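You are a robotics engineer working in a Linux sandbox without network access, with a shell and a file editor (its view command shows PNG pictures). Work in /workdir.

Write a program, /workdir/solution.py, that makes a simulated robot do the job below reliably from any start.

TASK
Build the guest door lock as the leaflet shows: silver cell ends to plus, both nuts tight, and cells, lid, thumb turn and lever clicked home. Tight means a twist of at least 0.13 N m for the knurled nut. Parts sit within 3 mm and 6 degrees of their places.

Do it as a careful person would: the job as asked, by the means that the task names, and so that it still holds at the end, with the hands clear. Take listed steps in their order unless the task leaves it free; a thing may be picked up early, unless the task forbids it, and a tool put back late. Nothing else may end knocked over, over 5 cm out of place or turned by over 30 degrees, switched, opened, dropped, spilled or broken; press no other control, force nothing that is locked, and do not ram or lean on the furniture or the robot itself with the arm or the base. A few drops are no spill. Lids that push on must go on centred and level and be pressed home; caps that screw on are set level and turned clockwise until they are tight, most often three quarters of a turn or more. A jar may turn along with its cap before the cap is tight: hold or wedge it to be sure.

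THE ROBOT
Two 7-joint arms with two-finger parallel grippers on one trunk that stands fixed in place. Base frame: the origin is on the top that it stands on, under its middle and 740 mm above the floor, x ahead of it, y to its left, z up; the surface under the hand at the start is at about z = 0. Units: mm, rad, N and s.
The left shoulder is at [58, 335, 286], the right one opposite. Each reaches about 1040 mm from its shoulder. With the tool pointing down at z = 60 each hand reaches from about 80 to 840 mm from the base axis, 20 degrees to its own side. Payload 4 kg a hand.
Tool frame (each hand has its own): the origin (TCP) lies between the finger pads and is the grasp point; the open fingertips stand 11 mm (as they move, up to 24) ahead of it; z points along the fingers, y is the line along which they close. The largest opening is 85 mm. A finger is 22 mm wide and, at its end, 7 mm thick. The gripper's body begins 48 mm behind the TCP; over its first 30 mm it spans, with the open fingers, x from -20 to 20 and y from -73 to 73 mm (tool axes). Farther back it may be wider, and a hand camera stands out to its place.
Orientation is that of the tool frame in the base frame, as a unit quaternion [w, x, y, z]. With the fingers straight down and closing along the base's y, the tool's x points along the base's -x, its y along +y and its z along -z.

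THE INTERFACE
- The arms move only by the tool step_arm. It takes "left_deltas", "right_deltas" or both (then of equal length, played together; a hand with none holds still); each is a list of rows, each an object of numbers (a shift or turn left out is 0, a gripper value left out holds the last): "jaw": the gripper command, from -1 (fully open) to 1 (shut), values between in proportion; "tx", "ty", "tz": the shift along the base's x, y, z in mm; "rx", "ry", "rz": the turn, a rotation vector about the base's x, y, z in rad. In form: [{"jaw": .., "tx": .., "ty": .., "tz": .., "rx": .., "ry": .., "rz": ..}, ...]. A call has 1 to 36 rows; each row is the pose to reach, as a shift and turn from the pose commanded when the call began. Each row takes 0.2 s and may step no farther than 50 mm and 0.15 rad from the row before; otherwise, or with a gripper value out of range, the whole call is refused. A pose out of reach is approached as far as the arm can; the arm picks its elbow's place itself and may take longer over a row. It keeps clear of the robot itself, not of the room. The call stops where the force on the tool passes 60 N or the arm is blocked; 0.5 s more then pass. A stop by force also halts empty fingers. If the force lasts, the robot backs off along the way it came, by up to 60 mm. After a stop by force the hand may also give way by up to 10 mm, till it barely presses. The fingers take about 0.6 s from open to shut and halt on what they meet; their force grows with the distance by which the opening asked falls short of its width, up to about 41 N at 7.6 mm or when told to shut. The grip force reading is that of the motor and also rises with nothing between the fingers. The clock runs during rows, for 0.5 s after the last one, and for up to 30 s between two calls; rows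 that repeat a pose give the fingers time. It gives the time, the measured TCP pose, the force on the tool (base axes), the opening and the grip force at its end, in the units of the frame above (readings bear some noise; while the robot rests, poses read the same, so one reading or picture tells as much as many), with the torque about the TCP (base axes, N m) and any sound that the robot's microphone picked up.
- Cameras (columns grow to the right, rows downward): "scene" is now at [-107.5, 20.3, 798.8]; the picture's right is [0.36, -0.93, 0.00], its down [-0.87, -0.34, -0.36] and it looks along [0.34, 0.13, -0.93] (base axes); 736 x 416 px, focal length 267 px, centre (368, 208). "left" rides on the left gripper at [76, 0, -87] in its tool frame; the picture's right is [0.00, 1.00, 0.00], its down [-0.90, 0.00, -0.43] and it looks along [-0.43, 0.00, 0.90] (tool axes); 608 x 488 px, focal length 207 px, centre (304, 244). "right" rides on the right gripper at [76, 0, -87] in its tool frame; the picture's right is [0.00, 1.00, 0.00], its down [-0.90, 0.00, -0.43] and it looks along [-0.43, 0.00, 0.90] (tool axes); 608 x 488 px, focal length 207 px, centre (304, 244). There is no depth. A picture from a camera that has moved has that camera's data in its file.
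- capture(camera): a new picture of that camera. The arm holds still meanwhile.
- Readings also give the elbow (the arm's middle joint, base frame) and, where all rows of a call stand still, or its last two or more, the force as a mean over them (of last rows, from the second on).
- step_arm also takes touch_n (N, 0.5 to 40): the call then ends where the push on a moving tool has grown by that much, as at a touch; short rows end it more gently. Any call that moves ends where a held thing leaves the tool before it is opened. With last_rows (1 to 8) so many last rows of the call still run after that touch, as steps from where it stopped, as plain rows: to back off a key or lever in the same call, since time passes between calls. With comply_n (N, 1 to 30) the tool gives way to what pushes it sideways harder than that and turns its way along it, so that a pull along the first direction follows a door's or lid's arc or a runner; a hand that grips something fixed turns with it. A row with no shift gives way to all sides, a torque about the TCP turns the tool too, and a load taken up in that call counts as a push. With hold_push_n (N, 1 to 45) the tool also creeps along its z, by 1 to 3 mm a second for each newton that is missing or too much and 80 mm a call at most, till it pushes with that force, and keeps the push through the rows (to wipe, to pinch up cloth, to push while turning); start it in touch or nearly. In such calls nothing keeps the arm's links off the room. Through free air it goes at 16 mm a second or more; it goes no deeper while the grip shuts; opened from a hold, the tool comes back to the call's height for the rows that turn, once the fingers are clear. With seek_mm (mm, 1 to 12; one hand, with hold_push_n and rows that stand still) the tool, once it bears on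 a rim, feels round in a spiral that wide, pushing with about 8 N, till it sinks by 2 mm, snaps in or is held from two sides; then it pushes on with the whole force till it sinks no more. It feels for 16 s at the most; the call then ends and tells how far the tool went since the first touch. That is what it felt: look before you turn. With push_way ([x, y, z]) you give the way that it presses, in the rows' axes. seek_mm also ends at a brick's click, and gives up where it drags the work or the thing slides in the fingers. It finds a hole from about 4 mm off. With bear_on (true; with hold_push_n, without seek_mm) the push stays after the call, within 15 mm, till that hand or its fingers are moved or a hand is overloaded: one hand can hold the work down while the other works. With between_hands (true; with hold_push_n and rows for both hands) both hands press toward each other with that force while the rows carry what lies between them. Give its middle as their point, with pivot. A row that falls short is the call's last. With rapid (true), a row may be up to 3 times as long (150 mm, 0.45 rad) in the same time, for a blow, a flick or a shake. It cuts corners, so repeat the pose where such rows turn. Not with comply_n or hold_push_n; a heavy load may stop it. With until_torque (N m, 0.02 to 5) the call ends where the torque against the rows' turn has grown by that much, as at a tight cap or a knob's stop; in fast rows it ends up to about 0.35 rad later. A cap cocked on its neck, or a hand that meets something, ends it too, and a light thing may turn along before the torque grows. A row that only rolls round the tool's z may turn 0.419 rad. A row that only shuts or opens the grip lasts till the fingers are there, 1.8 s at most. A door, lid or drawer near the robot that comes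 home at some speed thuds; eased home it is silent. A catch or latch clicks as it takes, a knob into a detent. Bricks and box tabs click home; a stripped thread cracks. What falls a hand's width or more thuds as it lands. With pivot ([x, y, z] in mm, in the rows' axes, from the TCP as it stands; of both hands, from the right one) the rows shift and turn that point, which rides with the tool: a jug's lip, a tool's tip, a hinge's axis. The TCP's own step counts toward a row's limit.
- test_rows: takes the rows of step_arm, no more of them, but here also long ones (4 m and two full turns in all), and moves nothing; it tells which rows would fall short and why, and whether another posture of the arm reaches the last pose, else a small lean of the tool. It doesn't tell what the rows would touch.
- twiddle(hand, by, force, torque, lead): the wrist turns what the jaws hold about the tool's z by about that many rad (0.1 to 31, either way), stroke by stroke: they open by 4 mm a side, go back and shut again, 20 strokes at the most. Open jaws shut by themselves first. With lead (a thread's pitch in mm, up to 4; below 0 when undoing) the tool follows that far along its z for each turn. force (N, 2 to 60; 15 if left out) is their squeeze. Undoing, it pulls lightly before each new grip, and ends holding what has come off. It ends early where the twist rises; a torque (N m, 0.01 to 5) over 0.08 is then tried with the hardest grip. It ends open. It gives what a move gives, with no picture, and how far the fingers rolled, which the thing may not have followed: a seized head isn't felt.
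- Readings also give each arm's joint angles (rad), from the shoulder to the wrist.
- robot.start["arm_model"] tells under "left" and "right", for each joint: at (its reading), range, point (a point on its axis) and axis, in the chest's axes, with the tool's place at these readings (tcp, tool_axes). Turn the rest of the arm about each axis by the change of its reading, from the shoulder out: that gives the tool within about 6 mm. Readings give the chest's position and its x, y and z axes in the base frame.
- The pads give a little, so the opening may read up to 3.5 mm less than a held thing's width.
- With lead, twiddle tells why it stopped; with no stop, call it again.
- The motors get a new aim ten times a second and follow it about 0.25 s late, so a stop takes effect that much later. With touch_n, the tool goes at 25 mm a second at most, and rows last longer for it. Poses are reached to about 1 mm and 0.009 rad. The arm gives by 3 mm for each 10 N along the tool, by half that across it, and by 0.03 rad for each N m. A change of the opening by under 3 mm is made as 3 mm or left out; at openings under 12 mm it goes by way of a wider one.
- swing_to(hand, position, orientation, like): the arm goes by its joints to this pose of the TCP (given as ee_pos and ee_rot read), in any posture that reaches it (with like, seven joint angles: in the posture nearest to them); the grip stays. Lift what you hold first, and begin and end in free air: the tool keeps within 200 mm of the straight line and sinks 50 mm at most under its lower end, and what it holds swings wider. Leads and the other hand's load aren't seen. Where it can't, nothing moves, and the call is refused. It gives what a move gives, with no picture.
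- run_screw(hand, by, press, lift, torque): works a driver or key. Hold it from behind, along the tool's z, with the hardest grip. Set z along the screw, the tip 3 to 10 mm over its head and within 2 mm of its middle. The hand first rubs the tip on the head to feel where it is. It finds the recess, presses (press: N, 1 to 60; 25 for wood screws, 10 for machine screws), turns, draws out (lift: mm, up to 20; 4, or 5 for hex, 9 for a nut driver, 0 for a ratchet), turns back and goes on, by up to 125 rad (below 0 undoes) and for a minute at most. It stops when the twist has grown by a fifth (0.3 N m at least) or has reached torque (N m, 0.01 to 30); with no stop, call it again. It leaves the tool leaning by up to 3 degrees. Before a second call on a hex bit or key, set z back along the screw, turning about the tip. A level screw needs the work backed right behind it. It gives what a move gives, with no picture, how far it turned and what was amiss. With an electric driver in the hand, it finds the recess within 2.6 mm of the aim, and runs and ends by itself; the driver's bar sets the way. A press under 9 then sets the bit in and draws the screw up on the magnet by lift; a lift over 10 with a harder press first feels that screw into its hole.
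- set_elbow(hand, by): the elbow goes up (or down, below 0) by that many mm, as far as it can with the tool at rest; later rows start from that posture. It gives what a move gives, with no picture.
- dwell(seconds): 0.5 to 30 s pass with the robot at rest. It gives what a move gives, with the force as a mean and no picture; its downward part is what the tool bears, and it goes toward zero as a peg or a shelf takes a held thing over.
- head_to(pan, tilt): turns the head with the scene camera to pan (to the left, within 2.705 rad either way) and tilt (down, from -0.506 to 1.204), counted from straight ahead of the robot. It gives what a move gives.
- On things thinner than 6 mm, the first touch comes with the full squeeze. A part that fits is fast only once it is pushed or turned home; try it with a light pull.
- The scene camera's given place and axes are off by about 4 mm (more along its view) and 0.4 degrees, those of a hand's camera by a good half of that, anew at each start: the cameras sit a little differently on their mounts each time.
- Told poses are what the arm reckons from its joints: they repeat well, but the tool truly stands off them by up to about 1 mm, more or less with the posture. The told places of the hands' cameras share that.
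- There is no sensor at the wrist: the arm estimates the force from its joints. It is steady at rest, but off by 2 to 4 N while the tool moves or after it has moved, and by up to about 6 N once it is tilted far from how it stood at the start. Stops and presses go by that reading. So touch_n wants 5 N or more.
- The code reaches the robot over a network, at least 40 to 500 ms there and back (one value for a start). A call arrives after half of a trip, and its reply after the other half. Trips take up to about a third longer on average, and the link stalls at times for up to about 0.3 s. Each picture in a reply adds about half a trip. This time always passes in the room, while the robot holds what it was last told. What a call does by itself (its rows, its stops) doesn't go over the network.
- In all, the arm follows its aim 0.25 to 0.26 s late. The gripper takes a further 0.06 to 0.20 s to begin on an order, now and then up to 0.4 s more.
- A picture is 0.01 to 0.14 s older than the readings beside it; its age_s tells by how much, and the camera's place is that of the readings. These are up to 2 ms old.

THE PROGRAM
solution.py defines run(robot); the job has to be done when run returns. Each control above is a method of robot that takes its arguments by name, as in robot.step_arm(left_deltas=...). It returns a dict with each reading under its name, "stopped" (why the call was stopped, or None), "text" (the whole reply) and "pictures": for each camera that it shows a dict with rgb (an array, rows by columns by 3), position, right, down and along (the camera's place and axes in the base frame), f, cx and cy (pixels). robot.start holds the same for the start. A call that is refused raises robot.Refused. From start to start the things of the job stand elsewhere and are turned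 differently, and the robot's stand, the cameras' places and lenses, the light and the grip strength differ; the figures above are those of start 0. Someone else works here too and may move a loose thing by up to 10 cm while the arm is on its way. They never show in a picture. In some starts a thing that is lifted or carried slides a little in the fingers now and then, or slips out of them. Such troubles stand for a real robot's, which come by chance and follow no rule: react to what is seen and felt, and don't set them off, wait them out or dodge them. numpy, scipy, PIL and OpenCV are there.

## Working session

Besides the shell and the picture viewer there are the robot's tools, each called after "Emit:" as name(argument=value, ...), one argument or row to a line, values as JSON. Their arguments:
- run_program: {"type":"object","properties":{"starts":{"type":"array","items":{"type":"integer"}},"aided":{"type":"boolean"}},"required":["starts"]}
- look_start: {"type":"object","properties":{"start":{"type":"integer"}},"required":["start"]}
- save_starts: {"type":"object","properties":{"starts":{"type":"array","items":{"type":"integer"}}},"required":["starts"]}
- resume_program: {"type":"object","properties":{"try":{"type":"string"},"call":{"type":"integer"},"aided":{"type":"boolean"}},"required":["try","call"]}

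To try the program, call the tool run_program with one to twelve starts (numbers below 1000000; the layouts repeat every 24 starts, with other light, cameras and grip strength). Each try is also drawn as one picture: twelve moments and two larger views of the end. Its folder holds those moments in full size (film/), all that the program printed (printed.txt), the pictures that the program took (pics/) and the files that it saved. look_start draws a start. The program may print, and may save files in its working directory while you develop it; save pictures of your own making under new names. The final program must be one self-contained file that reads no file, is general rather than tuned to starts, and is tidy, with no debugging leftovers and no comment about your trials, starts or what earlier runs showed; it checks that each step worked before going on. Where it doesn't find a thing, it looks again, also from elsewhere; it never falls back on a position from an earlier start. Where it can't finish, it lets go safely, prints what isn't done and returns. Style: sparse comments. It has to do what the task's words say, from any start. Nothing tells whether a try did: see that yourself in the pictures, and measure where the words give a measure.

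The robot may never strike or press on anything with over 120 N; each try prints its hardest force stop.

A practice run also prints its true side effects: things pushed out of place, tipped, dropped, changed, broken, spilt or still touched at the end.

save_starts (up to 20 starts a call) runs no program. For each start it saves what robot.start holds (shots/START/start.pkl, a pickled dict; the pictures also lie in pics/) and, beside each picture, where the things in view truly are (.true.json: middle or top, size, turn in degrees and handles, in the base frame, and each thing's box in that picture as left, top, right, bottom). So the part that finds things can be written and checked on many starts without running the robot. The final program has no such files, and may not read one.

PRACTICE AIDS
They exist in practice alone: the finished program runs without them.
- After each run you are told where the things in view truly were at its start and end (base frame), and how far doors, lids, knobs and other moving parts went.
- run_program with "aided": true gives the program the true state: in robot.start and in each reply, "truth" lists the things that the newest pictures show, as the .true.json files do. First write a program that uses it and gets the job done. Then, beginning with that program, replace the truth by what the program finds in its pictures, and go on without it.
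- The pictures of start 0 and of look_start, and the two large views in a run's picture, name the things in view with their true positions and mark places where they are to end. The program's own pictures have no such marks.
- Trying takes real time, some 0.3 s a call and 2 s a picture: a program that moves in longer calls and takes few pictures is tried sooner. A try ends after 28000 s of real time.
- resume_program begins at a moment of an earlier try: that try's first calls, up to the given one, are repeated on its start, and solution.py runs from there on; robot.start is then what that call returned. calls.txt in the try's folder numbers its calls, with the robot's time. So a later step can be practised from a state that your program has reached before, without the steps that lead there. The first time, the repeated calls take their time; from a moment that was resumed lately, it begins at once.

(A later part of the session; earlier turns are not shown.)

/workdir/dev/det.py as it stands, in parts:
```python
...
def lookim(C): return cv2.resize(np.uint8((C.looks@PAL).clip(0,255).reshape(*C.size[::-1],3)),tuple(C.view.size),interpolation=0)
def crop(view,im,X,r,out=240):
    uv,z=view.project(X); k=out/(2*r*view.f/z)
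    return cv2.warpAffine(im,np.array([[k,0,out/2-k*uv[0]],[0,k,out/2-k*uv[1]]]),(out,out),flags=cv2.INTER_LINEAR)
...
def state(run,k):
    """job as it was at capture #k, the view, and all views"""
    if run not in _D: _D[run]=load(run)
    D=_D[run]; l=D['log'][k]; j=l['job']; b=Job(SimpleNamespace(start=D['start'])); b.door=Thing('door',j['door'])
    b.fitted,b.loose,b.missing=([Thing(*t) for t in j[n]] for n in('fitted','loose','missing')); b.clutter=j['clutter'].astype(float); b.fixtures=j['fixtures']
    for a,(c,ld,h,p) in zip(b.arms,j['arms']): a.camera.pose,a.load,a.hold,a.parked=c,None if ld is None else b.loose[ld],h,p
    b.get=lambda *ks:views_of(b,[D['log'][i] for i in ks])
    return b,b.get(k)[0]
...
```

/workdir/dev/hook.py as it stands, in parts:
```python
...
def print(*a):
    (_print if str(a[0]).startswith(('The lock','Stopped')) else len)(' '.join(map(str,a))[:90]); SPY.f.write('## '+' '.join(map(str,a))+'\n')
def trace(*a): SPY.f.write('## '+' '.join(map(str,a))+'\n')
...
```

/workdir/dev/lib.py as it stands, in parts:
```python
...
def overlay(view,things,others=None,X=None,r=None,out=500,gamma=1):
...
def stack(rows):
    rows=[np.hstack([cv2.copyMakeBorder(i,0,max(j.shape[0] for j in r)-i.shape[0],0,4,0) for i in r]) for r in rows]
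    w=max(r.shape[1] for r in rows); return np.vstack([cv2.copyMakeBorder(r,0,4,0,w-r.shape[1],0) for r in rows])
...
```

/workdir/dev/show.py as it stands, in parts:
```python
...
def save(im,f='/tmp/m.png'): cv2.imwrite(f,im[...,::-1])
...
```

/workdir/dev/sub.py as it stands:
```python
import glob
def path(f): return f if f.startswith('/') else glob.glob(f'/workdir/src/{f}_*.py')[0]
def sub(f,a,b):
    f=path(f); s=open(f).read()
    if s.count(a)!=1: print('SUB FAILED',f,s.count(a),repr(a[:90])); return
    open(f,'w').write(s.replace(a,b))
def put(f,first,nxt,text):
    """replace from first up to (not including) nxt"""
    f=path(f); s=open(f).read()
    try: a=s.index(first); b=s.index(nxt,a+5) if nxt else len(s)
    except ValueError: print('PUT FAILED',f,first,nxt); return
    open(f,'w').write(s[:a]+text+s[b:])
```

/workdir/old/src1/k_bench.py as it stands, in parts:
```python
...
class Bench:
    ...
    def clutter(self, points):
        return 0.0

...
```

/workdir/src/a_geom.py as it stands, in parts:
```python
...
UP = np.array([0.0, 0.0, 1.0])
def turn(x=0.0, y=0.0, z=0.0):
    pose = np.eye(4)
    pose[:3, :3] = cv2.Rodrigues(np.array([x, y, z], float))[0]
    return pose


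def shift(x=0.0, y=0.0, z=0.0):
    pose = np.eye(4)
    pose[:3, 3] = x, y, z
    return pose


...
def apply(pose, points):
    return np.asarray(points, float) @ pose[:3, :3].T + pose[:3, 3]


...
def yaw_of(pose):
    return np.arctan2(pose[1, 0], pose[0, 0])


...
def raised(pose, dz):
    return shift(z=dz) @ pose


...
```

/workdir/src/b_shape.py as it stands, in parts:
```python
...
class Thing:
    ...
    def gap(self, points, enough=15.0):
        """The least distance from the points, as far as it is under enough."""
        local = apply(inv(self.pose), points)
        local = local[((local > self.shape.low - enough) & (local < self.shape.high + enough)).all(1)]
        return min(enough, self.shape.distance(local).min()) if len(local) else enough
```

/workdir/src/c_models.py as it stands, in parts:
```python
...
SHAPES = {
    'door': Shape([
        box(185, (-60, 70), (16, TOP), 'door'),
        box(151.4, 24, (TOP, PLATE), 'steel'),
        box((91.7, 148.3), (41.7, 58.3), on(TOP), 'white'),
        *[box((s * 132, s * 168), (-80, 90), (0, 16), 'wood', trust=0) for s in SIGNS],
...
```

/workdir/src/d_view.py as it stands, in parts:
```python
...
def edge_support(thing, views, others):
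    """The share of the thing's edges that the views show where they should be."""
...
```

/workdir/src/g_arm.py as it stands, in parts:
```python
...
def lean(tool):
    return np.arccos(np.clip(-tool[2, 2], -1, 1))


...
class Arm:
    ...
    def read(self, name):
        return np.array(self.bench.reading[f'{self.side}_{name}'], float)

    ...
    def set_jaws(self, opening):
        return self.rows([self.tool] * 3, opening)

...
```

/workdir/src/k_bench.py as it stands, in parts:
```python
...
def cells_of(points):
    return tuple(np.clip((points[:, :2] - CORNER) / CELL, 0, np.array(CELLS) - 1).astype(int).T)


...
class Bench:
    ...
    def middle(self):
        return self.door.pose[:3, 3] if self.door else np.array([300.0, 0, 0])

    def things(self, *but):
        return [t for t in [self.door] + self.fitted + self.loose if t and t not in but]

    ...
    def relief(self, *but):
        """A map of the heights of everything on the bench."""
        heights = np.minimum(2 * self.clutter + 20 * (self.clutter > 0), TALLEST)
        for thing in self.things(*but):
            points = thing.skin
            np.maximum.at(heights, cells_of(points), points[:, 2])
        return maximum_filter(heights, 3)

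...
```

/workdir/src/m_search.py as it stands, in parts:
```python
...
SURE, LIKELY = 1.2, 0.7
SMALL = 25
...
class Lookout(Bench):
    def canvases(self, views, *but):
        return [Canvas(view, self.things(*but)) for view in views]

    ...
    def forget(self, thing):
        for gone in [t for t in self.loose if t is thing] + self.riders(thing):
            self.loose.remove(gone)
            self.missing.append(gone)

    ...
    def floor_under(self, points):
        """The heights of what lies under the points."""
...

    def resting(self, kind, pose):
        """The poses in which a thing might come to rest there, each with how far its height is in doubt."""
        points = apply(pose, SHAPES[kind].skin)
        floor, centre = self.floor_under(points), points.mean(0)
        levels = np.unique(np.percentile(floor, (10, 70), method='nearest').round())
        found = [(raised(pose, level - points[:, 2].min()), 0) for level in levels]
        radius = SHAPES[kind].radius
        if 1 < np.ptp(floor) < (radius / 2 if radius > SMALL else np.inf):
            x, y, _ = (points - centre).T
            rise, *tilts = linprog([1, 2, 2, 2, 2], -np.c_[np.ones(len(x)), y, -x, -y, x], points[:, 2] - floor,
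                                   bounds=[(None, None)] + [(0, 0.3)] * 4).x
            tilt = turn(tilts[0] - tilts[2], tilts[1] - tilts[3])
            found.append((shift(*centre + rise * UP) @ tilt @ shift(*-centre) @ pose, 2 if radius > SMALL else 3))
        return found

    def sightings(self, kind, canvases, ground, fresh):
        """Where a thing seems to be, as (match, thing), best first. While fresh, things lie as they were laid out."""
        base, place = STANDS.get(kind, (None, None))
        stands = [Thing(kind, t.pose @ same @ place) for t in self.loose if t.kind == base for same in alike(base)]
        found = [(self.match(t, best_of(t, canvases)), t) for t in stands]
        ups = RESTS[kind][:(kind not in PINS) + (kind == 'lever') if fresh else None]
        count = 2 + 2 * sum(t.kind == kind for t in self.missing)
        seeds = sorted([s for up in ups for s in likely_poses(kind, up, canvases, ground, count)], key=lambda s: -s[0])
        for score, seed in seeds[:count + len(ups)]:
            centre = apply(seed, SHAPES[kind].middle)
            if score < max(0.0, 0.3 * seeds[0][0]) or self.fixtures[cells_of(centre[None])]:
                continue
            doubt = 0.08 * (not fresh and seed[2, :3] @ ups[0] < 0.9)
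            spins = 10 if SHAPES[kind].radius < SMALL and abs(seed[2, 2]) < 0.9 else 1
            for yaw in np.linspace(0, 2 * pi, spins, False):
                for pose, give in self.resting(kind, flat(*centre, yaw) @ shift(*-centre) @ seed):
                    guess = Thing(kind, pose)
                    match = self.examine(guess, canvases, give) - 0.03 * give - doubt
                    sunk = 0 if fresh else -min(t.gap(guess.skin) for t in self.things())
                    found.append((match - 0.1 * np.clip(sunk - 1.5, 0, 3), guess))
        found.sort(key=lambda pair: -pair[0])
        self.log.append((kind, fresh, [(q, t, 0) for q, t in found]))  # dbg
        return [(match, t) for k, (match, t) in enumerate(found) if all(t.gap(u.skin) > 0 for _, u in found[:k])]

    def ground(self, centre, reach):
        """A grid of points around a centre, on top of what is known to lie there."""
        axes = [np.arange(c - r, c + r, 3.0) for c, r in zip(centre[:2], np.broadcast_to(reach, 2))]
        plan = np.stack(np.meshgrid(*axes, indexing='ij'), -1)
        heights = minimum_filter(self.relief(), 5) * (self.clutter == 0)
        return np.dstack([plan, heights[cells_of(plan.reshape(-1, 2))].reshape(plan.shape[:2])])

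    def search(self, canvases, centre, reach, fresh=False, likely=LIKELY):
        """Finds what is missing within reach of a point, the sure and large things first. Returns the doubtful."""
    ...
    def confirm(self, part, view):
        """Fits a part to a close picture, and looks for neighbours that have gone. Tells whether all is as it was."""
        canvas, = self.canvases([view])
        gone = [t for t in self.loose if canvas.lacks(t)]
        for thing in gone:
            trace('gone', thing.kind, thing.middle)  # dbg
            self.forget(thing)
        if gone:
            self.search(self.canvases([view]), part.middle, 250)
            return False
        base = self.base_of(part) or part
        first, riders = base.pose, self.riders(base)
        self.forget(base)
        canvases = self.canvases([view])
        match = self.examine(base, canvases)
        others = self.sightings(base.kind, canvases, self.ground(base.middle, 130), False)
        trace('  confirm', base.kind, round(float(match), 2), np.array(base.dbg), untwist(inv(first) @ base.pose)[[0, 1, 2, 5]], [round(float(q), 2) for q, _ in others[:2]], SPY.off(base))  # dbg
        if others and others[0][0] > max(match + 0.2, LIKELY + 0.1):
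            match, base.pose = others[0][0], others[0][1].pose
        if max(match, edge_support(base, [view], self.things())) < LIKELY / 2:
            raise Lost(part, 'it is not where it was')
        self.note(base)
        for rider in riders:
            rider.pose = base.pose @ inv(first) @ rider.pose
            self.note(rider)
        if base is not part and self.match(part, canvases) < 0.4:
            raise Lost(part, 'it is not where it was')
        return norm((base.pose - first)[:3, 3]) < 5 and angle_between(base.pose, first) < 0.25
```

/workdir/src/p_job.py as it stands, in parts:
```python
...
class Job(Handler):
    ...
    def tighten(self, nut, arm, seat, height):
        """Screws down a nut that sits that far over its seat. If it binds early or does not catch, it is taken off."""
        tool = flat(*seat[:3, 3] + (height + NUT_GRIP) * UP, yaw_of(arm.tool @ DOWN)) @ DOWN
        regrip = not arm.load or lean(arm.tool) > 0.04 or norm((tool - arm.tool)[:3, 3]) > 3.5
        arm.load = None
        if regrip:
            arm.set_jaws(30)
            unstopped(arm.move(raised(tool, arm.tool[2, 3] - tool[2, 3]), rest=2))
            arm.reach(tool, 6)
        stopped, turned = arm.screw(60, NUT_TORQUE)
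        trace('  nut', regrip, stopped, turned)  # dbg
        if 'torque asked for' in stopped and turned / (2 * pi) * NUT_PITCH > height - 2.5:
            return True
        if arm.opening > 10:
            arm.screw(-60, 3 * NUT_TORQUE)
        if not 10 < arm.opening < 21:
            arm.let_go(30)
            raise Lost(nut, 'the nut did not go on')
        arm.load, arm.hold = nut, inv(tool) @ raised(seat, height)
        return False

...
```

```bash
cd /workdir; for r in 031 032 033; do echo == $r; grep -v capture runs/${r}_start265/trace.txt | cut -c1-230; done
```

```text
== 031
1 t1278.0 step_ l  p[294.4, -66.1, 117.7] F[0.9, -2.5, -0.7] w29.7 g0.0 ey137.0 
## [([295.0, -66.0, 99.0], 102.0, 0, [92.0, 106.0])] [294.4 -66.1 117.7] [ 1.03  0.57  0.    1.74 -0.01  0.83 -1.03]
3 t1299.6 twidd l {'by': 5.2, 'force': 20, 'torque': 0.2, 'lead': 0.8} p[294.3, -66.1, 117.2] F[1.7, -0.1, 0.7] w26.9 g0.1 ey176.9 fingers rolled: 5.201 | strokes: 3
## [([295.0, -66.0, 98.0], 174.0, 0, [91.0, 105.0])] [294.3 -66.1 117.2] [ 0.68  0.65 -0.54  1.72  0.41  0.89  0.67]
5 t1320.8 twidd l {'by': 5.2, 'force': 20, 'torque': 0.2, 'lead': 0.8} p[294.0, -66.1, 116.8] F[0.0, 0.4, 0.1] w26.0 g0.1 ey208.2 fingers rolled: 5.201 | strokes: 3
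## [([295.0, -66.0, 97.0], -123.0, 0, [90.0, 104.0])] [294.  -66.1 116.8] [ 0.43  0.85 -1.04  1.71  0.81  1.09  2.38]
== 032
1 t1282.8 twidd l {'by': 1, 'force': 20, 'torque': 0.2, 'lead': 0.8} p[294.2, -66.0, 118.6] F[0.8, 0.2, 0.4] w27.6 g0.0 ey158.0 fingers rolled: 0.995 | strokes: 1
## [([295.0, -66.0, 99.0], 50.0, 0, [92.0, 106.0])] [294.2 -66.  118.6] [ 0.85  0.59 -0.27  1.73  0.2   0.84 -0.21]
3 t1289.6 twidd l {'by': 1, 'force': 20, 'torque': 0.2, 'lead': 0.8} p[294.3, -65.7, 118.5] F[0.5, 0.7, -0.4] w26.9 g0.1 ey176.9 fingers rolled: 0.995 | strokes: 1
## [([295.0, -66.0, 99.0], -3.0, 0, [92.0, 106.0])] [294.3 -65.7 118.5] [ 0.69  0.64 -0.53  1.73  0.41  0.89  0.6 ]
5 t1296.5 twidd l {'by': 1, 'force': 20, 'torque': 0.2, 'lead': 0.8} p[294.6, -66.0, 118.3] F[0.7, -0.7, 0.4] w26.0 g0.1 ey195.0 fingers rolled: 0.995 | strokes: 1
## [([295.0, -66.0, 99.0], -60.0, 0, [92.0, 106.0])] [294.6 -66.  118.3] [ 0.54  0.72 -0.8   1.72  0.62  0.96  1.42]
7 t1311.6 twidd l {'by': 2, 'force': 20, 'torque': 0.2, 'lead': 0.8} p[293.8, -65.8, 117.9] F[1.5, -0.8, 0.0] w26.9 g0.0 ey208.1 fingers rolled: 2.007 | strokes: 3
## [([295.0, -66.0, 98.0], -173.0, 0, [91.0, 105.0])] [293.8 -65.8 117.9] [ 0.44  0.82 -1.01  1.72  0.79  1.06  2.22]
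== 033
1 t1287.4 twidd l {'by': 4.6, 'force': 20, 'torque': 0.2, 'lead': 0.8} p[294.2, -67.4, 118.3] F[0.7, -0.1, 0.5] w26.9 g0.0 ey213.0 fingers rolled: 4.608 | strokes: 2
## [([295.0, -66.0, 99.0], -152.0, 0, [92.0, 106.0])] [294.2 -67.4 118.3] [ 0.4   0.9  -1.13  1.71  0.89  1.15  2.8 ]
3 t1308.6 twidd l {'by': 2, 'force': 20, 'torque': 0.2, 'lead': 0.8} p[294.2, -66.3, 118.7] F[0.7, -0.5, 0.2] w26.9 g0.0 ey212.0 fingers rolled: 2.007 | strokes: 2
## [([295.0, -66.0, 99.0], 94.0, 0, [92.0, 106.0])] [294.2 -66.3 118.7] [ 0.4   0.88 -1.11  1.71  0.86  1.13  2.72]
```

```bash
cd /workdir; for r in runs/02[459]_*; do grep -E '^##   nut (True|False)' $r/trace.txt | awk '{printf "%s %.1f\n",$3,$NF}'; done | sort | awk '{a[$1]=a[$1]" "$2} END{for(k in a) print k":"a[k]}'
```

```text
True: 37.6 37.6 37.6 37.7 37.8 38.0 38.2 38.2 38.3 38.7
False: 2.1 37.3 37.3 37.5 37.6 37.6 37.6 37.6 37.6 37.6 37.6 37.6 37.6 37.6 37.6 37.6 37.6 37.7 37.7 37.7 37.7 37.7 37.7 37.7 37.7 37.7 37.7 37.9 38.0 38.0 38.0 38.1 38.2 38.2 38.2 38.2 38.2 38.3 38.3 38.3 38.3 38.3 38.3 38.3 38.3 38.3 38.3 38.3 38.3 38.4 38.4 38.5 38.5 38.6 38.7 38.7 4.7 42.9
```

```bash
cd /workdir; f(){ awk "/$2/{f=1} f" runs/029_start$1/trace.txt | grep -E '^##' | grep -v joints | cut -c1-170 | head -$3; echo; }; f 269 'holder: it slipped' 36; f 270 'plan holder' 12; f 272 'plan board' 12; f 273 'plan holder' 26;  f 270 'plan lever' 14
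```

```text
## holder: it slipped out
## look near [ 285.54 -236.12  113.61]
##   found holder [ 295.77 -218.22   67.16] up [-0. -0.  1.] [0.89 0.43 0.1 ] 
##   closer holder [ 295.68 -215.29   67.88] up [0. 0. 1.] [0.93 0.5  0.1 ] 
## plan holder direct left -1.2 lean 0.00 0.00 58 [ 295.68 -217.79   89.29] [ 245.27 -292.9    92.56] 
##   confirm holder 1.39 [0.95 0.62 0.18] [ 3.95  0.2  -0.81 -3.14] [1.39, 0.4] 
## plan holder direct left 0.4 lean 0.00 0.00 58 [ 295.88 -216.74   89.48] [ 245.27 -292.9    93.56] 
##   confirm holder 1.37 [0.94 0.6  0.17] [-0.19 -0.11 -0.13  0.  ] [1.38, 0.48] 
##   at [-0.23 -0.21 -0.05 -0.   -0.   -0.  ]
##   in hand [-0.08  0.07 -0.43 -0.05  0.13  0.51] [0.54, 0.53] 
##   heights [1.93 1.13] [-2.2  -6.41] [ 1.1  0.7 -0.4]
##   again
##   in hand [ 0.38 -0.01 -1.07  0.08 -0.08 -0.48] [0.51, 0.52] 
##   heights [1.27 0.47] [-0.08 -5.13] [-2.   0.4  0.8]
##   again
## holder: it does not go in
## look near [442.5  -66.96   6.8 ]
##   found holder [442.3  -72.02   6.81] up [-0. -0.  1.] [0.95 0.54 0.  ] 
##   closer holder [442.47 -71.18   6.64] up [-0. -0.  1.] [0.95 0.61 0.  ] 
## plan holder direct left 2.5 lean 0.00 0.00 58 [442.47 -68.68  27.04] [ 245.27 -292.9    91.56] 
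##   confirm holder 1.59 [0.94 0.65 0.  ] [-0.2  -0.32 -0.04  0.  ] [1.61] 
##   at [ 0.38  0.11  0.3  -0.    0.   -0.  ]
## holder: it slipped out
## look near [ 363.43 -196.82   79.19]
##   found holder [ 359.44 -216.41    6.79] up [ 0. -0.  1.] [0.91 0.49 0.22] 
##   closer block [406.75 139.31  12.5 ] up [-0. -0.  1.] [0.86 0.69 0.  ] 
## look all over holder
## look near [ 360.36 -216.83    6.83]
##   found holder [ 358.86 -216.24    6.8 ] up [-0. -0.  1.] [0.94 0.45 0.19] 
##   closer holder [ 358.74 -215.36    6.72] up [-0. -0.  1.] [0.67 0.26 0.31] 
## look near [ 358.74 -215.36    6.72]
##   found holder [ 358.83 -216.72    6.82] up [ 0. -0.  1.] [0.94 0.5  0.18] 
##   closer holder [ 358.58 -217.09    6.58] up [-0. -0.  1.] [0.67 0.31 0.29] 
## plan holder direct left 2.8 lean 0.00 0.00 58 [ 361.08 -217.16   26.99] [ 245.27 -292.9    91.56] 
##   confirm holder 0.99 [0.92 0.43 0.36] [ 3.25 -3.44 -0.09  0.08] [0.99] 
##   at [-0.52 -0.22  0.6   0.   -0.    0.  ]

## plan holder direct right 2.4 lean 0.00 0.00 58 [ 423.3  -187.71   26.71] [ 294.79 -342.71   91.3 ] 
##   confirm holder 1.45 [0.98 0.65 0.18] [ 0.27 -0.08  0.   -0.  ] [1.43, 0.04] 
##   at [-0.08  0.27 -0.19 -0.   -0.   -0.01]
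##   in hand [ -0.93   0.22  -4.45   0.04 -10.48  -0.46] [0.24, 0.52] 
## holder: it has slid too far in the fingers
## look near [ 477.5  -242.04    6.8 ]
##   found holder [ 478.98 -244.52    6.67] up [-0.  0.  1.] [0.96 0.71 0.  ] 
##   closer holder [ 478.96 -244.87    6.44] up [-0.  0.  1.] [0.95 0.69 0.  ] 
## plan holder direct right 2.0 lean 0.00 0.00 58 [ 478.96 -247.37   26.85] [ 294.79 -342.71   91.3 ] 
##   confirm holder 1.67 [0.94 0.73 0.  ] [ 0.21 -0.16 -0.07  0.  ] [1.64] 
##   at [-0.02  0.4   0.07  0.    0.   -0.  ]
##   in hand [-0.31  0.02  0.36  0.12 -0.23  0.05] [0.52, 0.52] 

## plan board direct left 2.9 lean 0.00 0.00 33.6 [442.87 -96.58  30.93] [ 244.95 -279.72   99.43] 
##   confirm board 1.46 [0.76 0.7  0.  ] [ 0.23 -0.1  -0.14  0.  ] [1.46] 
##   at [-0.46  0.54  0.69 -0.    0.    0.  ]
##   seated [-1.    0.29  0.06 -2.41  4.86 -2.23] support 0.19 
## board: it is not at its seat
## look near [ 245.24 -278.72   74.76]
##   found board [ 277.1  -275.11   71.69] up [-0.   -0.21  0.98] [0.74 0.66 0.15] 
##   closer board [ 277.35 -275.13   71.7 ] up [ 0.   -0.23  0.97] [0.74 0.65 0.14] 
## plan board direct left -1.8 lean 0.23 0.00 33.6 [ 283.01 -274.64   95.76] [ 244.95 -279.72   99.43] 
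##   confirm board 1.12 [0.68 0.61 0.17] [ 0.07 -0.1  -0.05 -0.  ] [1.05] 
##   at [-0.45  0.13 -0.25 -0.   -0.    0.  ]
##   in hand [-0.32 -0.11 -0.36  0.12  0.18  0.23] [0.47, 0.47] 

## plan holder direct right 2.9 lean 0.00 0.00 58 [161.37 206.18  27.07] [ 294.88 -242.82   91.19] 
##   confirm holder 1.39 [0.86 0.54 0.01] [ 0.14 -0.45 -0.12  0.  ] [1.41] 
##   at [-0.02  0.37 -0.05 -0.   -0.01 -0.  ]
##   seated [-5.49  3.49  2.85 -0.03  0.57 -0.64] support 0.56 
## holder: it does not sit right
## look near [ 298.37 -234.83   73.63]
##   found holder [ 298.67 -234.84   74.98] up [0.01 0.02 1.  ] [0.86 0.54 0.07] 
##   closer holder [ 297.93 -236.14   70.82] up [0. 0. 1.] [0.84 0.41 0.08] 
## plan holder direct right -1.0 lean 0.00 0.00 58 [ 297.88 -238.64   93.23] [ 294.88 -242.82   93.19] 
##   confirm holder 1.26 [0.84 0.52 0.11] [-0.36  0.13  0.22  0.01] [1.28, -0.3] 
##   at [-0.42 -0.24 -0.45 -0.01  0.    0.  ]
##   in hand [ 0.19 -0.04 -1.39  0.11  0.5  -0.05] [0.47, 0.49] 
##   heights [-1.28 -1.68] [-0.09 -1.35] [-1.3  0.2  0.9]
##   seated [-0.22  0.03  0.01 -1.51 -0.73 -0.4 ] support 0.44 
## plan cell direct right 0.5 lean 0.00 0.00 28 [354.88 174.06  28.25] [ 305.9  -215.62  104.39] 
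##   confirm cell 1.32 [0.88 0.5  0.06] [-0.98  0.53 -0.01  0.02] [1.25] 
##   at [-0.14 -0.79  0.04  0.   -0.    0.01]
##   in hand [-0.14  0.22  0.07 -0.02  0.02  0.53] [0.57, 0.57] 
##   cell [0.49 0.77 6.48]
##   seated [-0.88  0.11  6.37 -0.    2.04  0.89] support 0.76 
##   click 30 0.1 ['heard: snap']
## plan cell direct left 3.1 lean 0.00 0.00 28 [461.   307.02  28.14] [ 283.9  -215.61  104.39] 
##   confirm cell 1.49 [0.85 0.67 0.03] [ 0.29  0.07 -0.03  0.01] [1.49] 
##   at [-0.44  0.01 -0.39 -0.01  0.    0.  ]
##   in hand [-0.22 -0.18  0.02  0.02 -0.04 -0.01] [0.64, 0.64] 
##   cell [0.23 0.74 6.42]

## plan lever handover right 8.1 lean 0.03 0.26 26.5 [ 552.09 -449.7    27.67] [ 318.33 -148.72  141.74] 
##   confirm lever 1.45 [0.93 0.57 0.05] [-0.04 -5.15 -3.17  0.  ] [1.28] 
## plan lever handover right 8.8 lean 0.03 0.26 26.5 [ 550.59 -447.87   27.67] [ 318.33 -148.72  141.74] 
##   confirm lever 1.41 [0.93 0.53 0.05] [ 0.13 -0.11  0.17  0.  ] [1.3] 
## plan lever handover right 9.1 lean 0.03 0.26 19.5 [ 548.29 -444.69   27.93] [ 318.33 -148.72  141.74] 
##   confirm lever 1.49 [0.93 0.6  0.04] [ 0.13 -0.11  0.55  0.  ] [1.48] 
##   at [-0.67  0.23  0.49  0.   -0.   -0.  ]
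##   in hand [ 0.63  0.04 -0.15  0.11 -0.03 -0.06] [0.53, 0.6] 
##   seen by taker 0.7676371580970932 [ 7.67  6.89 -1.74 -0.02  0.01  0.07] 
##   in hand [-0.09 -0.04  0.13 -0.05 -0.13  0.2 ] [0.75, 0.75] 
##   heights [ 0.6 -2.7] [2.07 0.12] [-0.1  0.6  1.1]
##   seated [-0.44  1.06 -4.04 -3.52  0.78 -0.22] support 0.76 
##   click 30 1.6 ['heard: snap']
## The lock is built.
```

```bash
cd /workdir/dev; export OMP_NUM_THREADS=1; ./p <<'EOF'
from sub import *
put('m','    def resting(','    def sightings(','''    def toppled(self, kind, pose):
        """The thing, with its middle where it is, tilted so that it lies as low as it can."""
        for _ in range(4):
            points = apply(pose, SHAPES[kind].skin)
            centre = points.mean(0)
            x, y, _ = (points - centre).T
            rise, *tilts = linprog([1, 2, 2, 2, 2], -np.c_[np.ones(len(x)), y, -x, -y, x],
                                   points[:, 2] - self.floor_under(points), bounds=[(None, None)] + [(0, 0.3)] * 4).x
            pose = shift(*centre + rise * UP) @ turn(*np.subtract(tilts[:2], tilts[2:])) @ shift(*-centre) @ pose
            if max(tilts) < 0.29 or SHAPES[kind].radius < SMALL:
                break
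        return pose

    def resting(self, kind, pose):
        """The poses in which a thing might come to rest there, each with how far its height is in doubt."""
        points = apply(pose, SHAPES[kind].skin)
        floor = self.floor_under(points)
        levels = np.unique(np.percentile(floor, (10, 70), method='nearest').round())
        found = [(raised(pose, level - points[:, 2].min()), 0) for level in levels]
        if np.ptp(floor) > 1:
            give = 3 if SHAPES[kind].radius < SMALL else np.clip(np.ptp(floor) / 10, 2, 6)
            found.append((self.toppled(kind, pose), give))
        return found

''')
sub('p','''        regrip = not arm.load or lean(arm.tool) > 0.04 or norm((tool - arm.tool)[:3, 3]) > 3.5
        arm.load = None
        if regrip:
            arm.set_jaws(30)
''','''        regrip = not arm.load or lean(arm.tool) > 0.04 or norm((tool - arm.tool)[:3, 3]) > 3.5
        arm.load = None
        arm.set_jaws(30)  # Let go, the nut settles onto the start of the thread.
        if regrip:
''')
EOF
./p <<'EOF'
from det import *
import time
b,v=state('029_start272',68); 
for ks in ((67,68),(77,78),(72,)):
    C=b.canvases(b.get(*ks)); Lookout.log.clear(); t0=time.time()
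    r=b.sightings('cover',C,b.ground(np.array([348,-383,0.]),170),False); F=Lookout.log[-1][2]
    print(ks,'%.1f s'%(time.time()-t0))
    for q,t,_ in F[:5]: print('  ',round(q,2),t.middle,t.pose[2,:3],np.degrees(yaw_of(t.pose)).round(),np.round(t.dbg,2))
    if ks[0]==67: save(stack([[overlay(c.view,[F[0][1]],b.things(),F[0][1].middle,130,500) for c in C]]))
EOF
```

```text
(67, 68) 13.2 s
   1.49 [ 380.34 -393.02   48.15] [-0.36 -0.11  0.93] -18.0 [0.92 0.78 0.03]
   1.11 [ 380.14 -393.04   49.01] [ 0.36 -0.12 -0.92] 162.0 [0.92 0.48 0.03]
   0.53 [ 377.74 -398.61   12.98] [-0.  0.  1.] 166.0 [0.86 0.34 0.36]
   0.44 [ 390.17 -391.91   12.99] [ 0. -0. -1.] -20.0 [0.94 0.18 0.29]
   0.43 [ 436.8  -409.31   13.02] [ 0. -0.  1.] 160.0 [0.49 0.18 0.23]
(77, 78) 12.8 s
   1.49 [ 380.46 -393.07   48.63] [-0.37 -0.11  0.92] -18.0 [0.92 0.78 0.03]
   1.03 [ 381.36 -393.32   48.93] [ 0.38 -0.11 -0.92] 162.0 [0.93 0.4  0.04]
   0.55 [ 384.36 -388.41   13.02] [0. 0. 1.] 159.0 [0.9  0.24 0.29]
   0.44 [ 384.85 -393.88   12.96] [-0. -0. -1.] -15.0 [0.91 0.21 0.3 ]
   0.34 [ 381.22 -404.23   59.9 ] [-0.36 -0.93 -0.02] -18.0 [0.78 0.35 0.38]
(72,) 8.5 s
   1.49 [ 380.62 -392.49   48.75] [-0.37 -0.12  0.92] -18.0 [0.94 0.78 0.05]
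   0.74 [ 375.91 -404.     13.  ] [-0.  0.  1.] -14.0 [0.92 0.33 0.21]
   0.66 [ 379.25 -397.56   55.38] [ 0.46  0.08 -0.88] 159.0 [0.81 0.21 0.09]
   0.65 [ 375.69 -404.73   12.98] [-0. -0. -1.] 165.0 [0.93 0.32 0.22]
   0.46 [ 371.01 -393.79   63.97] [ 0.41 -0.9   0.14] 160.0 [0.85 0.27 0.4 ]
```

View /tmp/m.png

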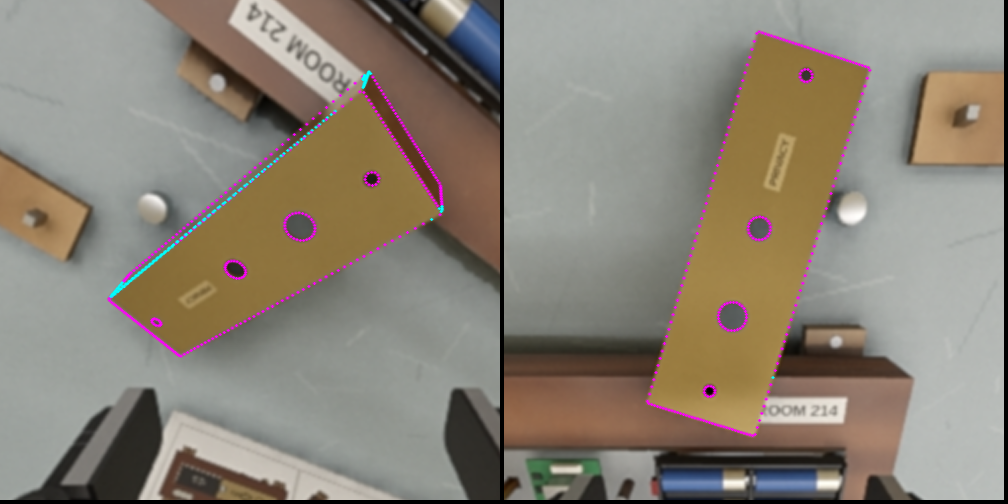

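```bash
cd /workdir/dev; export OMP_NUM_THREADS=1; grep -B1 -E 'confirm nut' ../runs/029_start264/trace.txt | grep capture | head -4; ./p <<'EOF'
from det import *
import re
L=open('/workdir/runs/029_start264/trace.txt').read().split('\n')
ks=[int(re.search(r'#(\d+)',L[i-1])[1]) for i,l in enumerate(L) if 'confirm nut' in l]
print(ks)
rows=[]
for k in ks[1:3]:
    b,v=state('029_start264',k)
    for t in [t for t in b.loose if t.kind=='nut']: b.forget(t)
    C=b.canvases([v]); Lookout.log.clear(); b.sightings('nut',C,b.ground(np.array([274,-149,0.]),130),False); F=Lookout.log[-1][2]
    for q,t,_ in F[:4]: print('  ',round(q,2),t.middle,t.pose[2,:3],np.round(t.dbg,2))
    X0=np.array([310,-120,40.])
    rows.append([overlay(v,[F[0][1]],b.things(),X0,70,400),crop(v,lookim(C[0]),X0,70,400),crop(v,cv2.resize(np.uint8(255*np.dstack([C[0].explained.reshape(C[0].size[::-1])]*3).astype('f4')),tuple(v.size),interpolation=0),X0,70,400)])
save(stack(rows))
EOF
```

```text
368 capture right #69
444 capture left #84
448 capture left #85
452 capture left #86
[69, 84, 85, 86, 91, 92, 93, 94, 95, 96, 97, 98, 99]
   1.01 [341.76 -92.39  68.43] [ 1. -0. -0.] [0.32 0.59 0.02]
   1.0 [341.77 -92.03  68.43] [ 1. -0. -0.] [0.32 0.58 0.02]
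   1.0 [341.78 -87.28  68.43] [1. 0. 0.] [0.34 0.56 0.02]
   0.98 [341.76 -86.43  68.44] [1. 0. 0.] [0.34 0.54 0.02]
   1.07 [ 276.44 -147.39    8.43] [ 1. -0. -0.] [0.31 0.69 0.02]
   0.99 [ 276.74 -147.69    8.43] [ 1.  0. -0.] [0.31 0.58 0.02]
   0.99 [ 274.41 -148.38    6.65] [ 0. -0.  1.] [0.31 0.7  0.02]
   0.99 [ 276.77 -147.65    8.43] [ 1.  0. -0.] [0.31 0.58 0.02]
```

View /tmp/m.png

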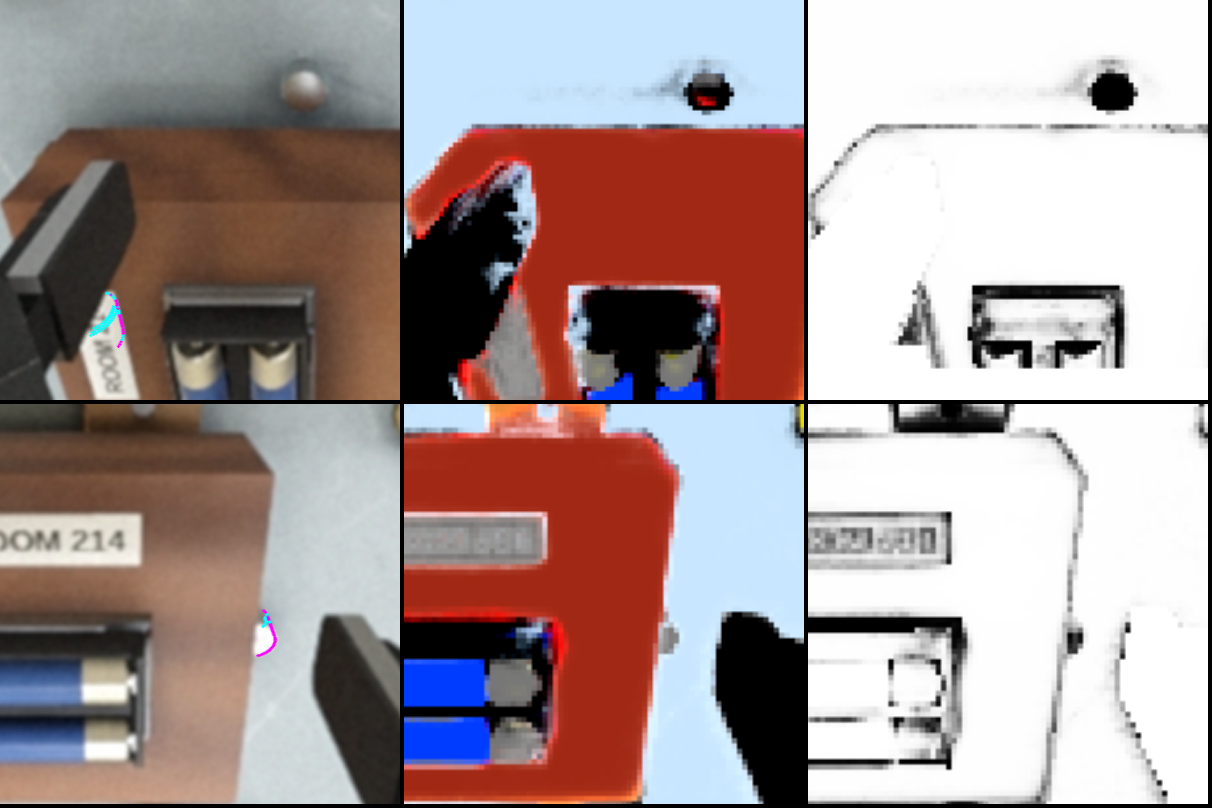

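```bash
cd /workdir/dev; export OMP_NUM_THREADS=1; ./p <<'EOF'
from sub import *
sub('m','''        if others and others[0][0] > max(match + 0.2, LIKELY + 0.1):
            match, base.pose = others[0][0], others[0][1].pose
        if max(match, edge_support(base, [view], self.things())) < LIKELY / 2:
''','''        rivals = [(better, t) for better, t in others if better > max(match + 0.2, LIKELY + 0.1)]
        if rivals and rivals[0][1].gap(base.skin) < 0:
            match, base.pose = rivals[0][0], rivals[0][1].pose
        elif rivals and match < 0.45 or max(match, edge_support(base, [view], self.things())) < LIKELY / 2:
''')
EOF
./p <<'EOF'
from det import *
ims=[]
for run,k in (('029_start271',63),('029_start264',40),('029_start272',68)):
    b,v=state(run,k)
    im=np.dstack([b.relief().clip(0,255),b.fixtures*120,(b.clutter>0)*120]).astype('u1')
    if '271' in run:
        C=b.canvases(b.get(62,63)); fx=b.fixtures; b.fixtures=fx*False
        r=b.sightings('nut',C,b.ground(np.array([577,-369,0.]),200),False)
        for q,t in r[:4]: print(round(q,2),t.middle,t.pose[2,:3],np.round(t.dbg,2),fx[cells_of(t.middle[None])],b.clutter[cells_of(t.middle[None])]); im[cells_of(t.middle[None])]=255
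    ims.append(cv2.resize(im[::-1,::-1],None,fx=2,fy=2,interpolation=0))
save(np.vstack(ims))
EOF
```

```text
0.82 [ 652.41 -308.36    6.7 ] [ 0.  0. -1.] [0.73 0.51 0.41] [ True] [51.47]
0.75 [ 535.95 -282.36    8.41] [ 1. -0.  0.] [0.7  0.3  0.31] [ True] [10.]
0.49 [ 707.05 -298.11    8.43] [ 1. -0.  0.] [0.71 0.19 0.37] [ True] [90.12]
```

View /tmp/m.png

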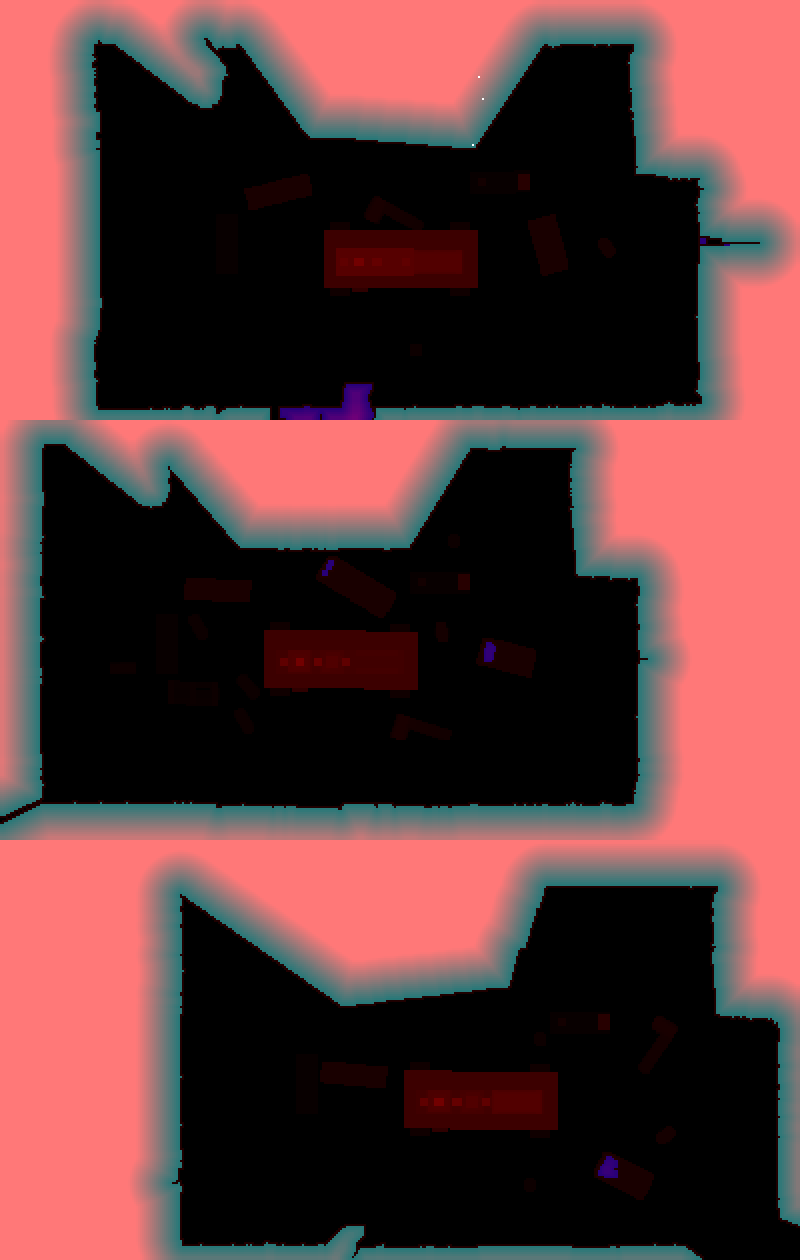

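```bash
cd /workdir; ls; wc -l src/*.py; ls runs | tail -20; cat dev/build.sh
```

```text
__pycache__
dev
old
pics
runs
shots
solution.py
src
start0
    80 src/a_geom.py
   158 src/b_shape.py
    24 src/c2_grip.py
   120 src/c_models.py
   208 src/d_view.py
   209 src/e_find.py
   281 src/g_arm.py
   210 src/h_plan.py
   165 src/k_bench.py
   345 src/m_search.py
   383 src/p_job.py
  2183 total
028_start244
028_start245
028_start246
028_start247
029_start264
029_start265
029_start266
029_start267
029_start268
029_start269
029_start270
029_start271
029_start272
029_start273
029_start274
029_start275
030_start265
031_start265
032_start265
033_start265
#!/bin/bash
# build.sh [trial.py] -> dev build ; build.sh final -> clean build
cd /workdir
if [ "$1" = final ]; then cat src/*.py | grep -v '# dbg$' > solution.py; else cat src/*.py "$@" dev/hook.py > solution.py; fi
python3 -m py_compile solution.py && wc -l solution.py
```

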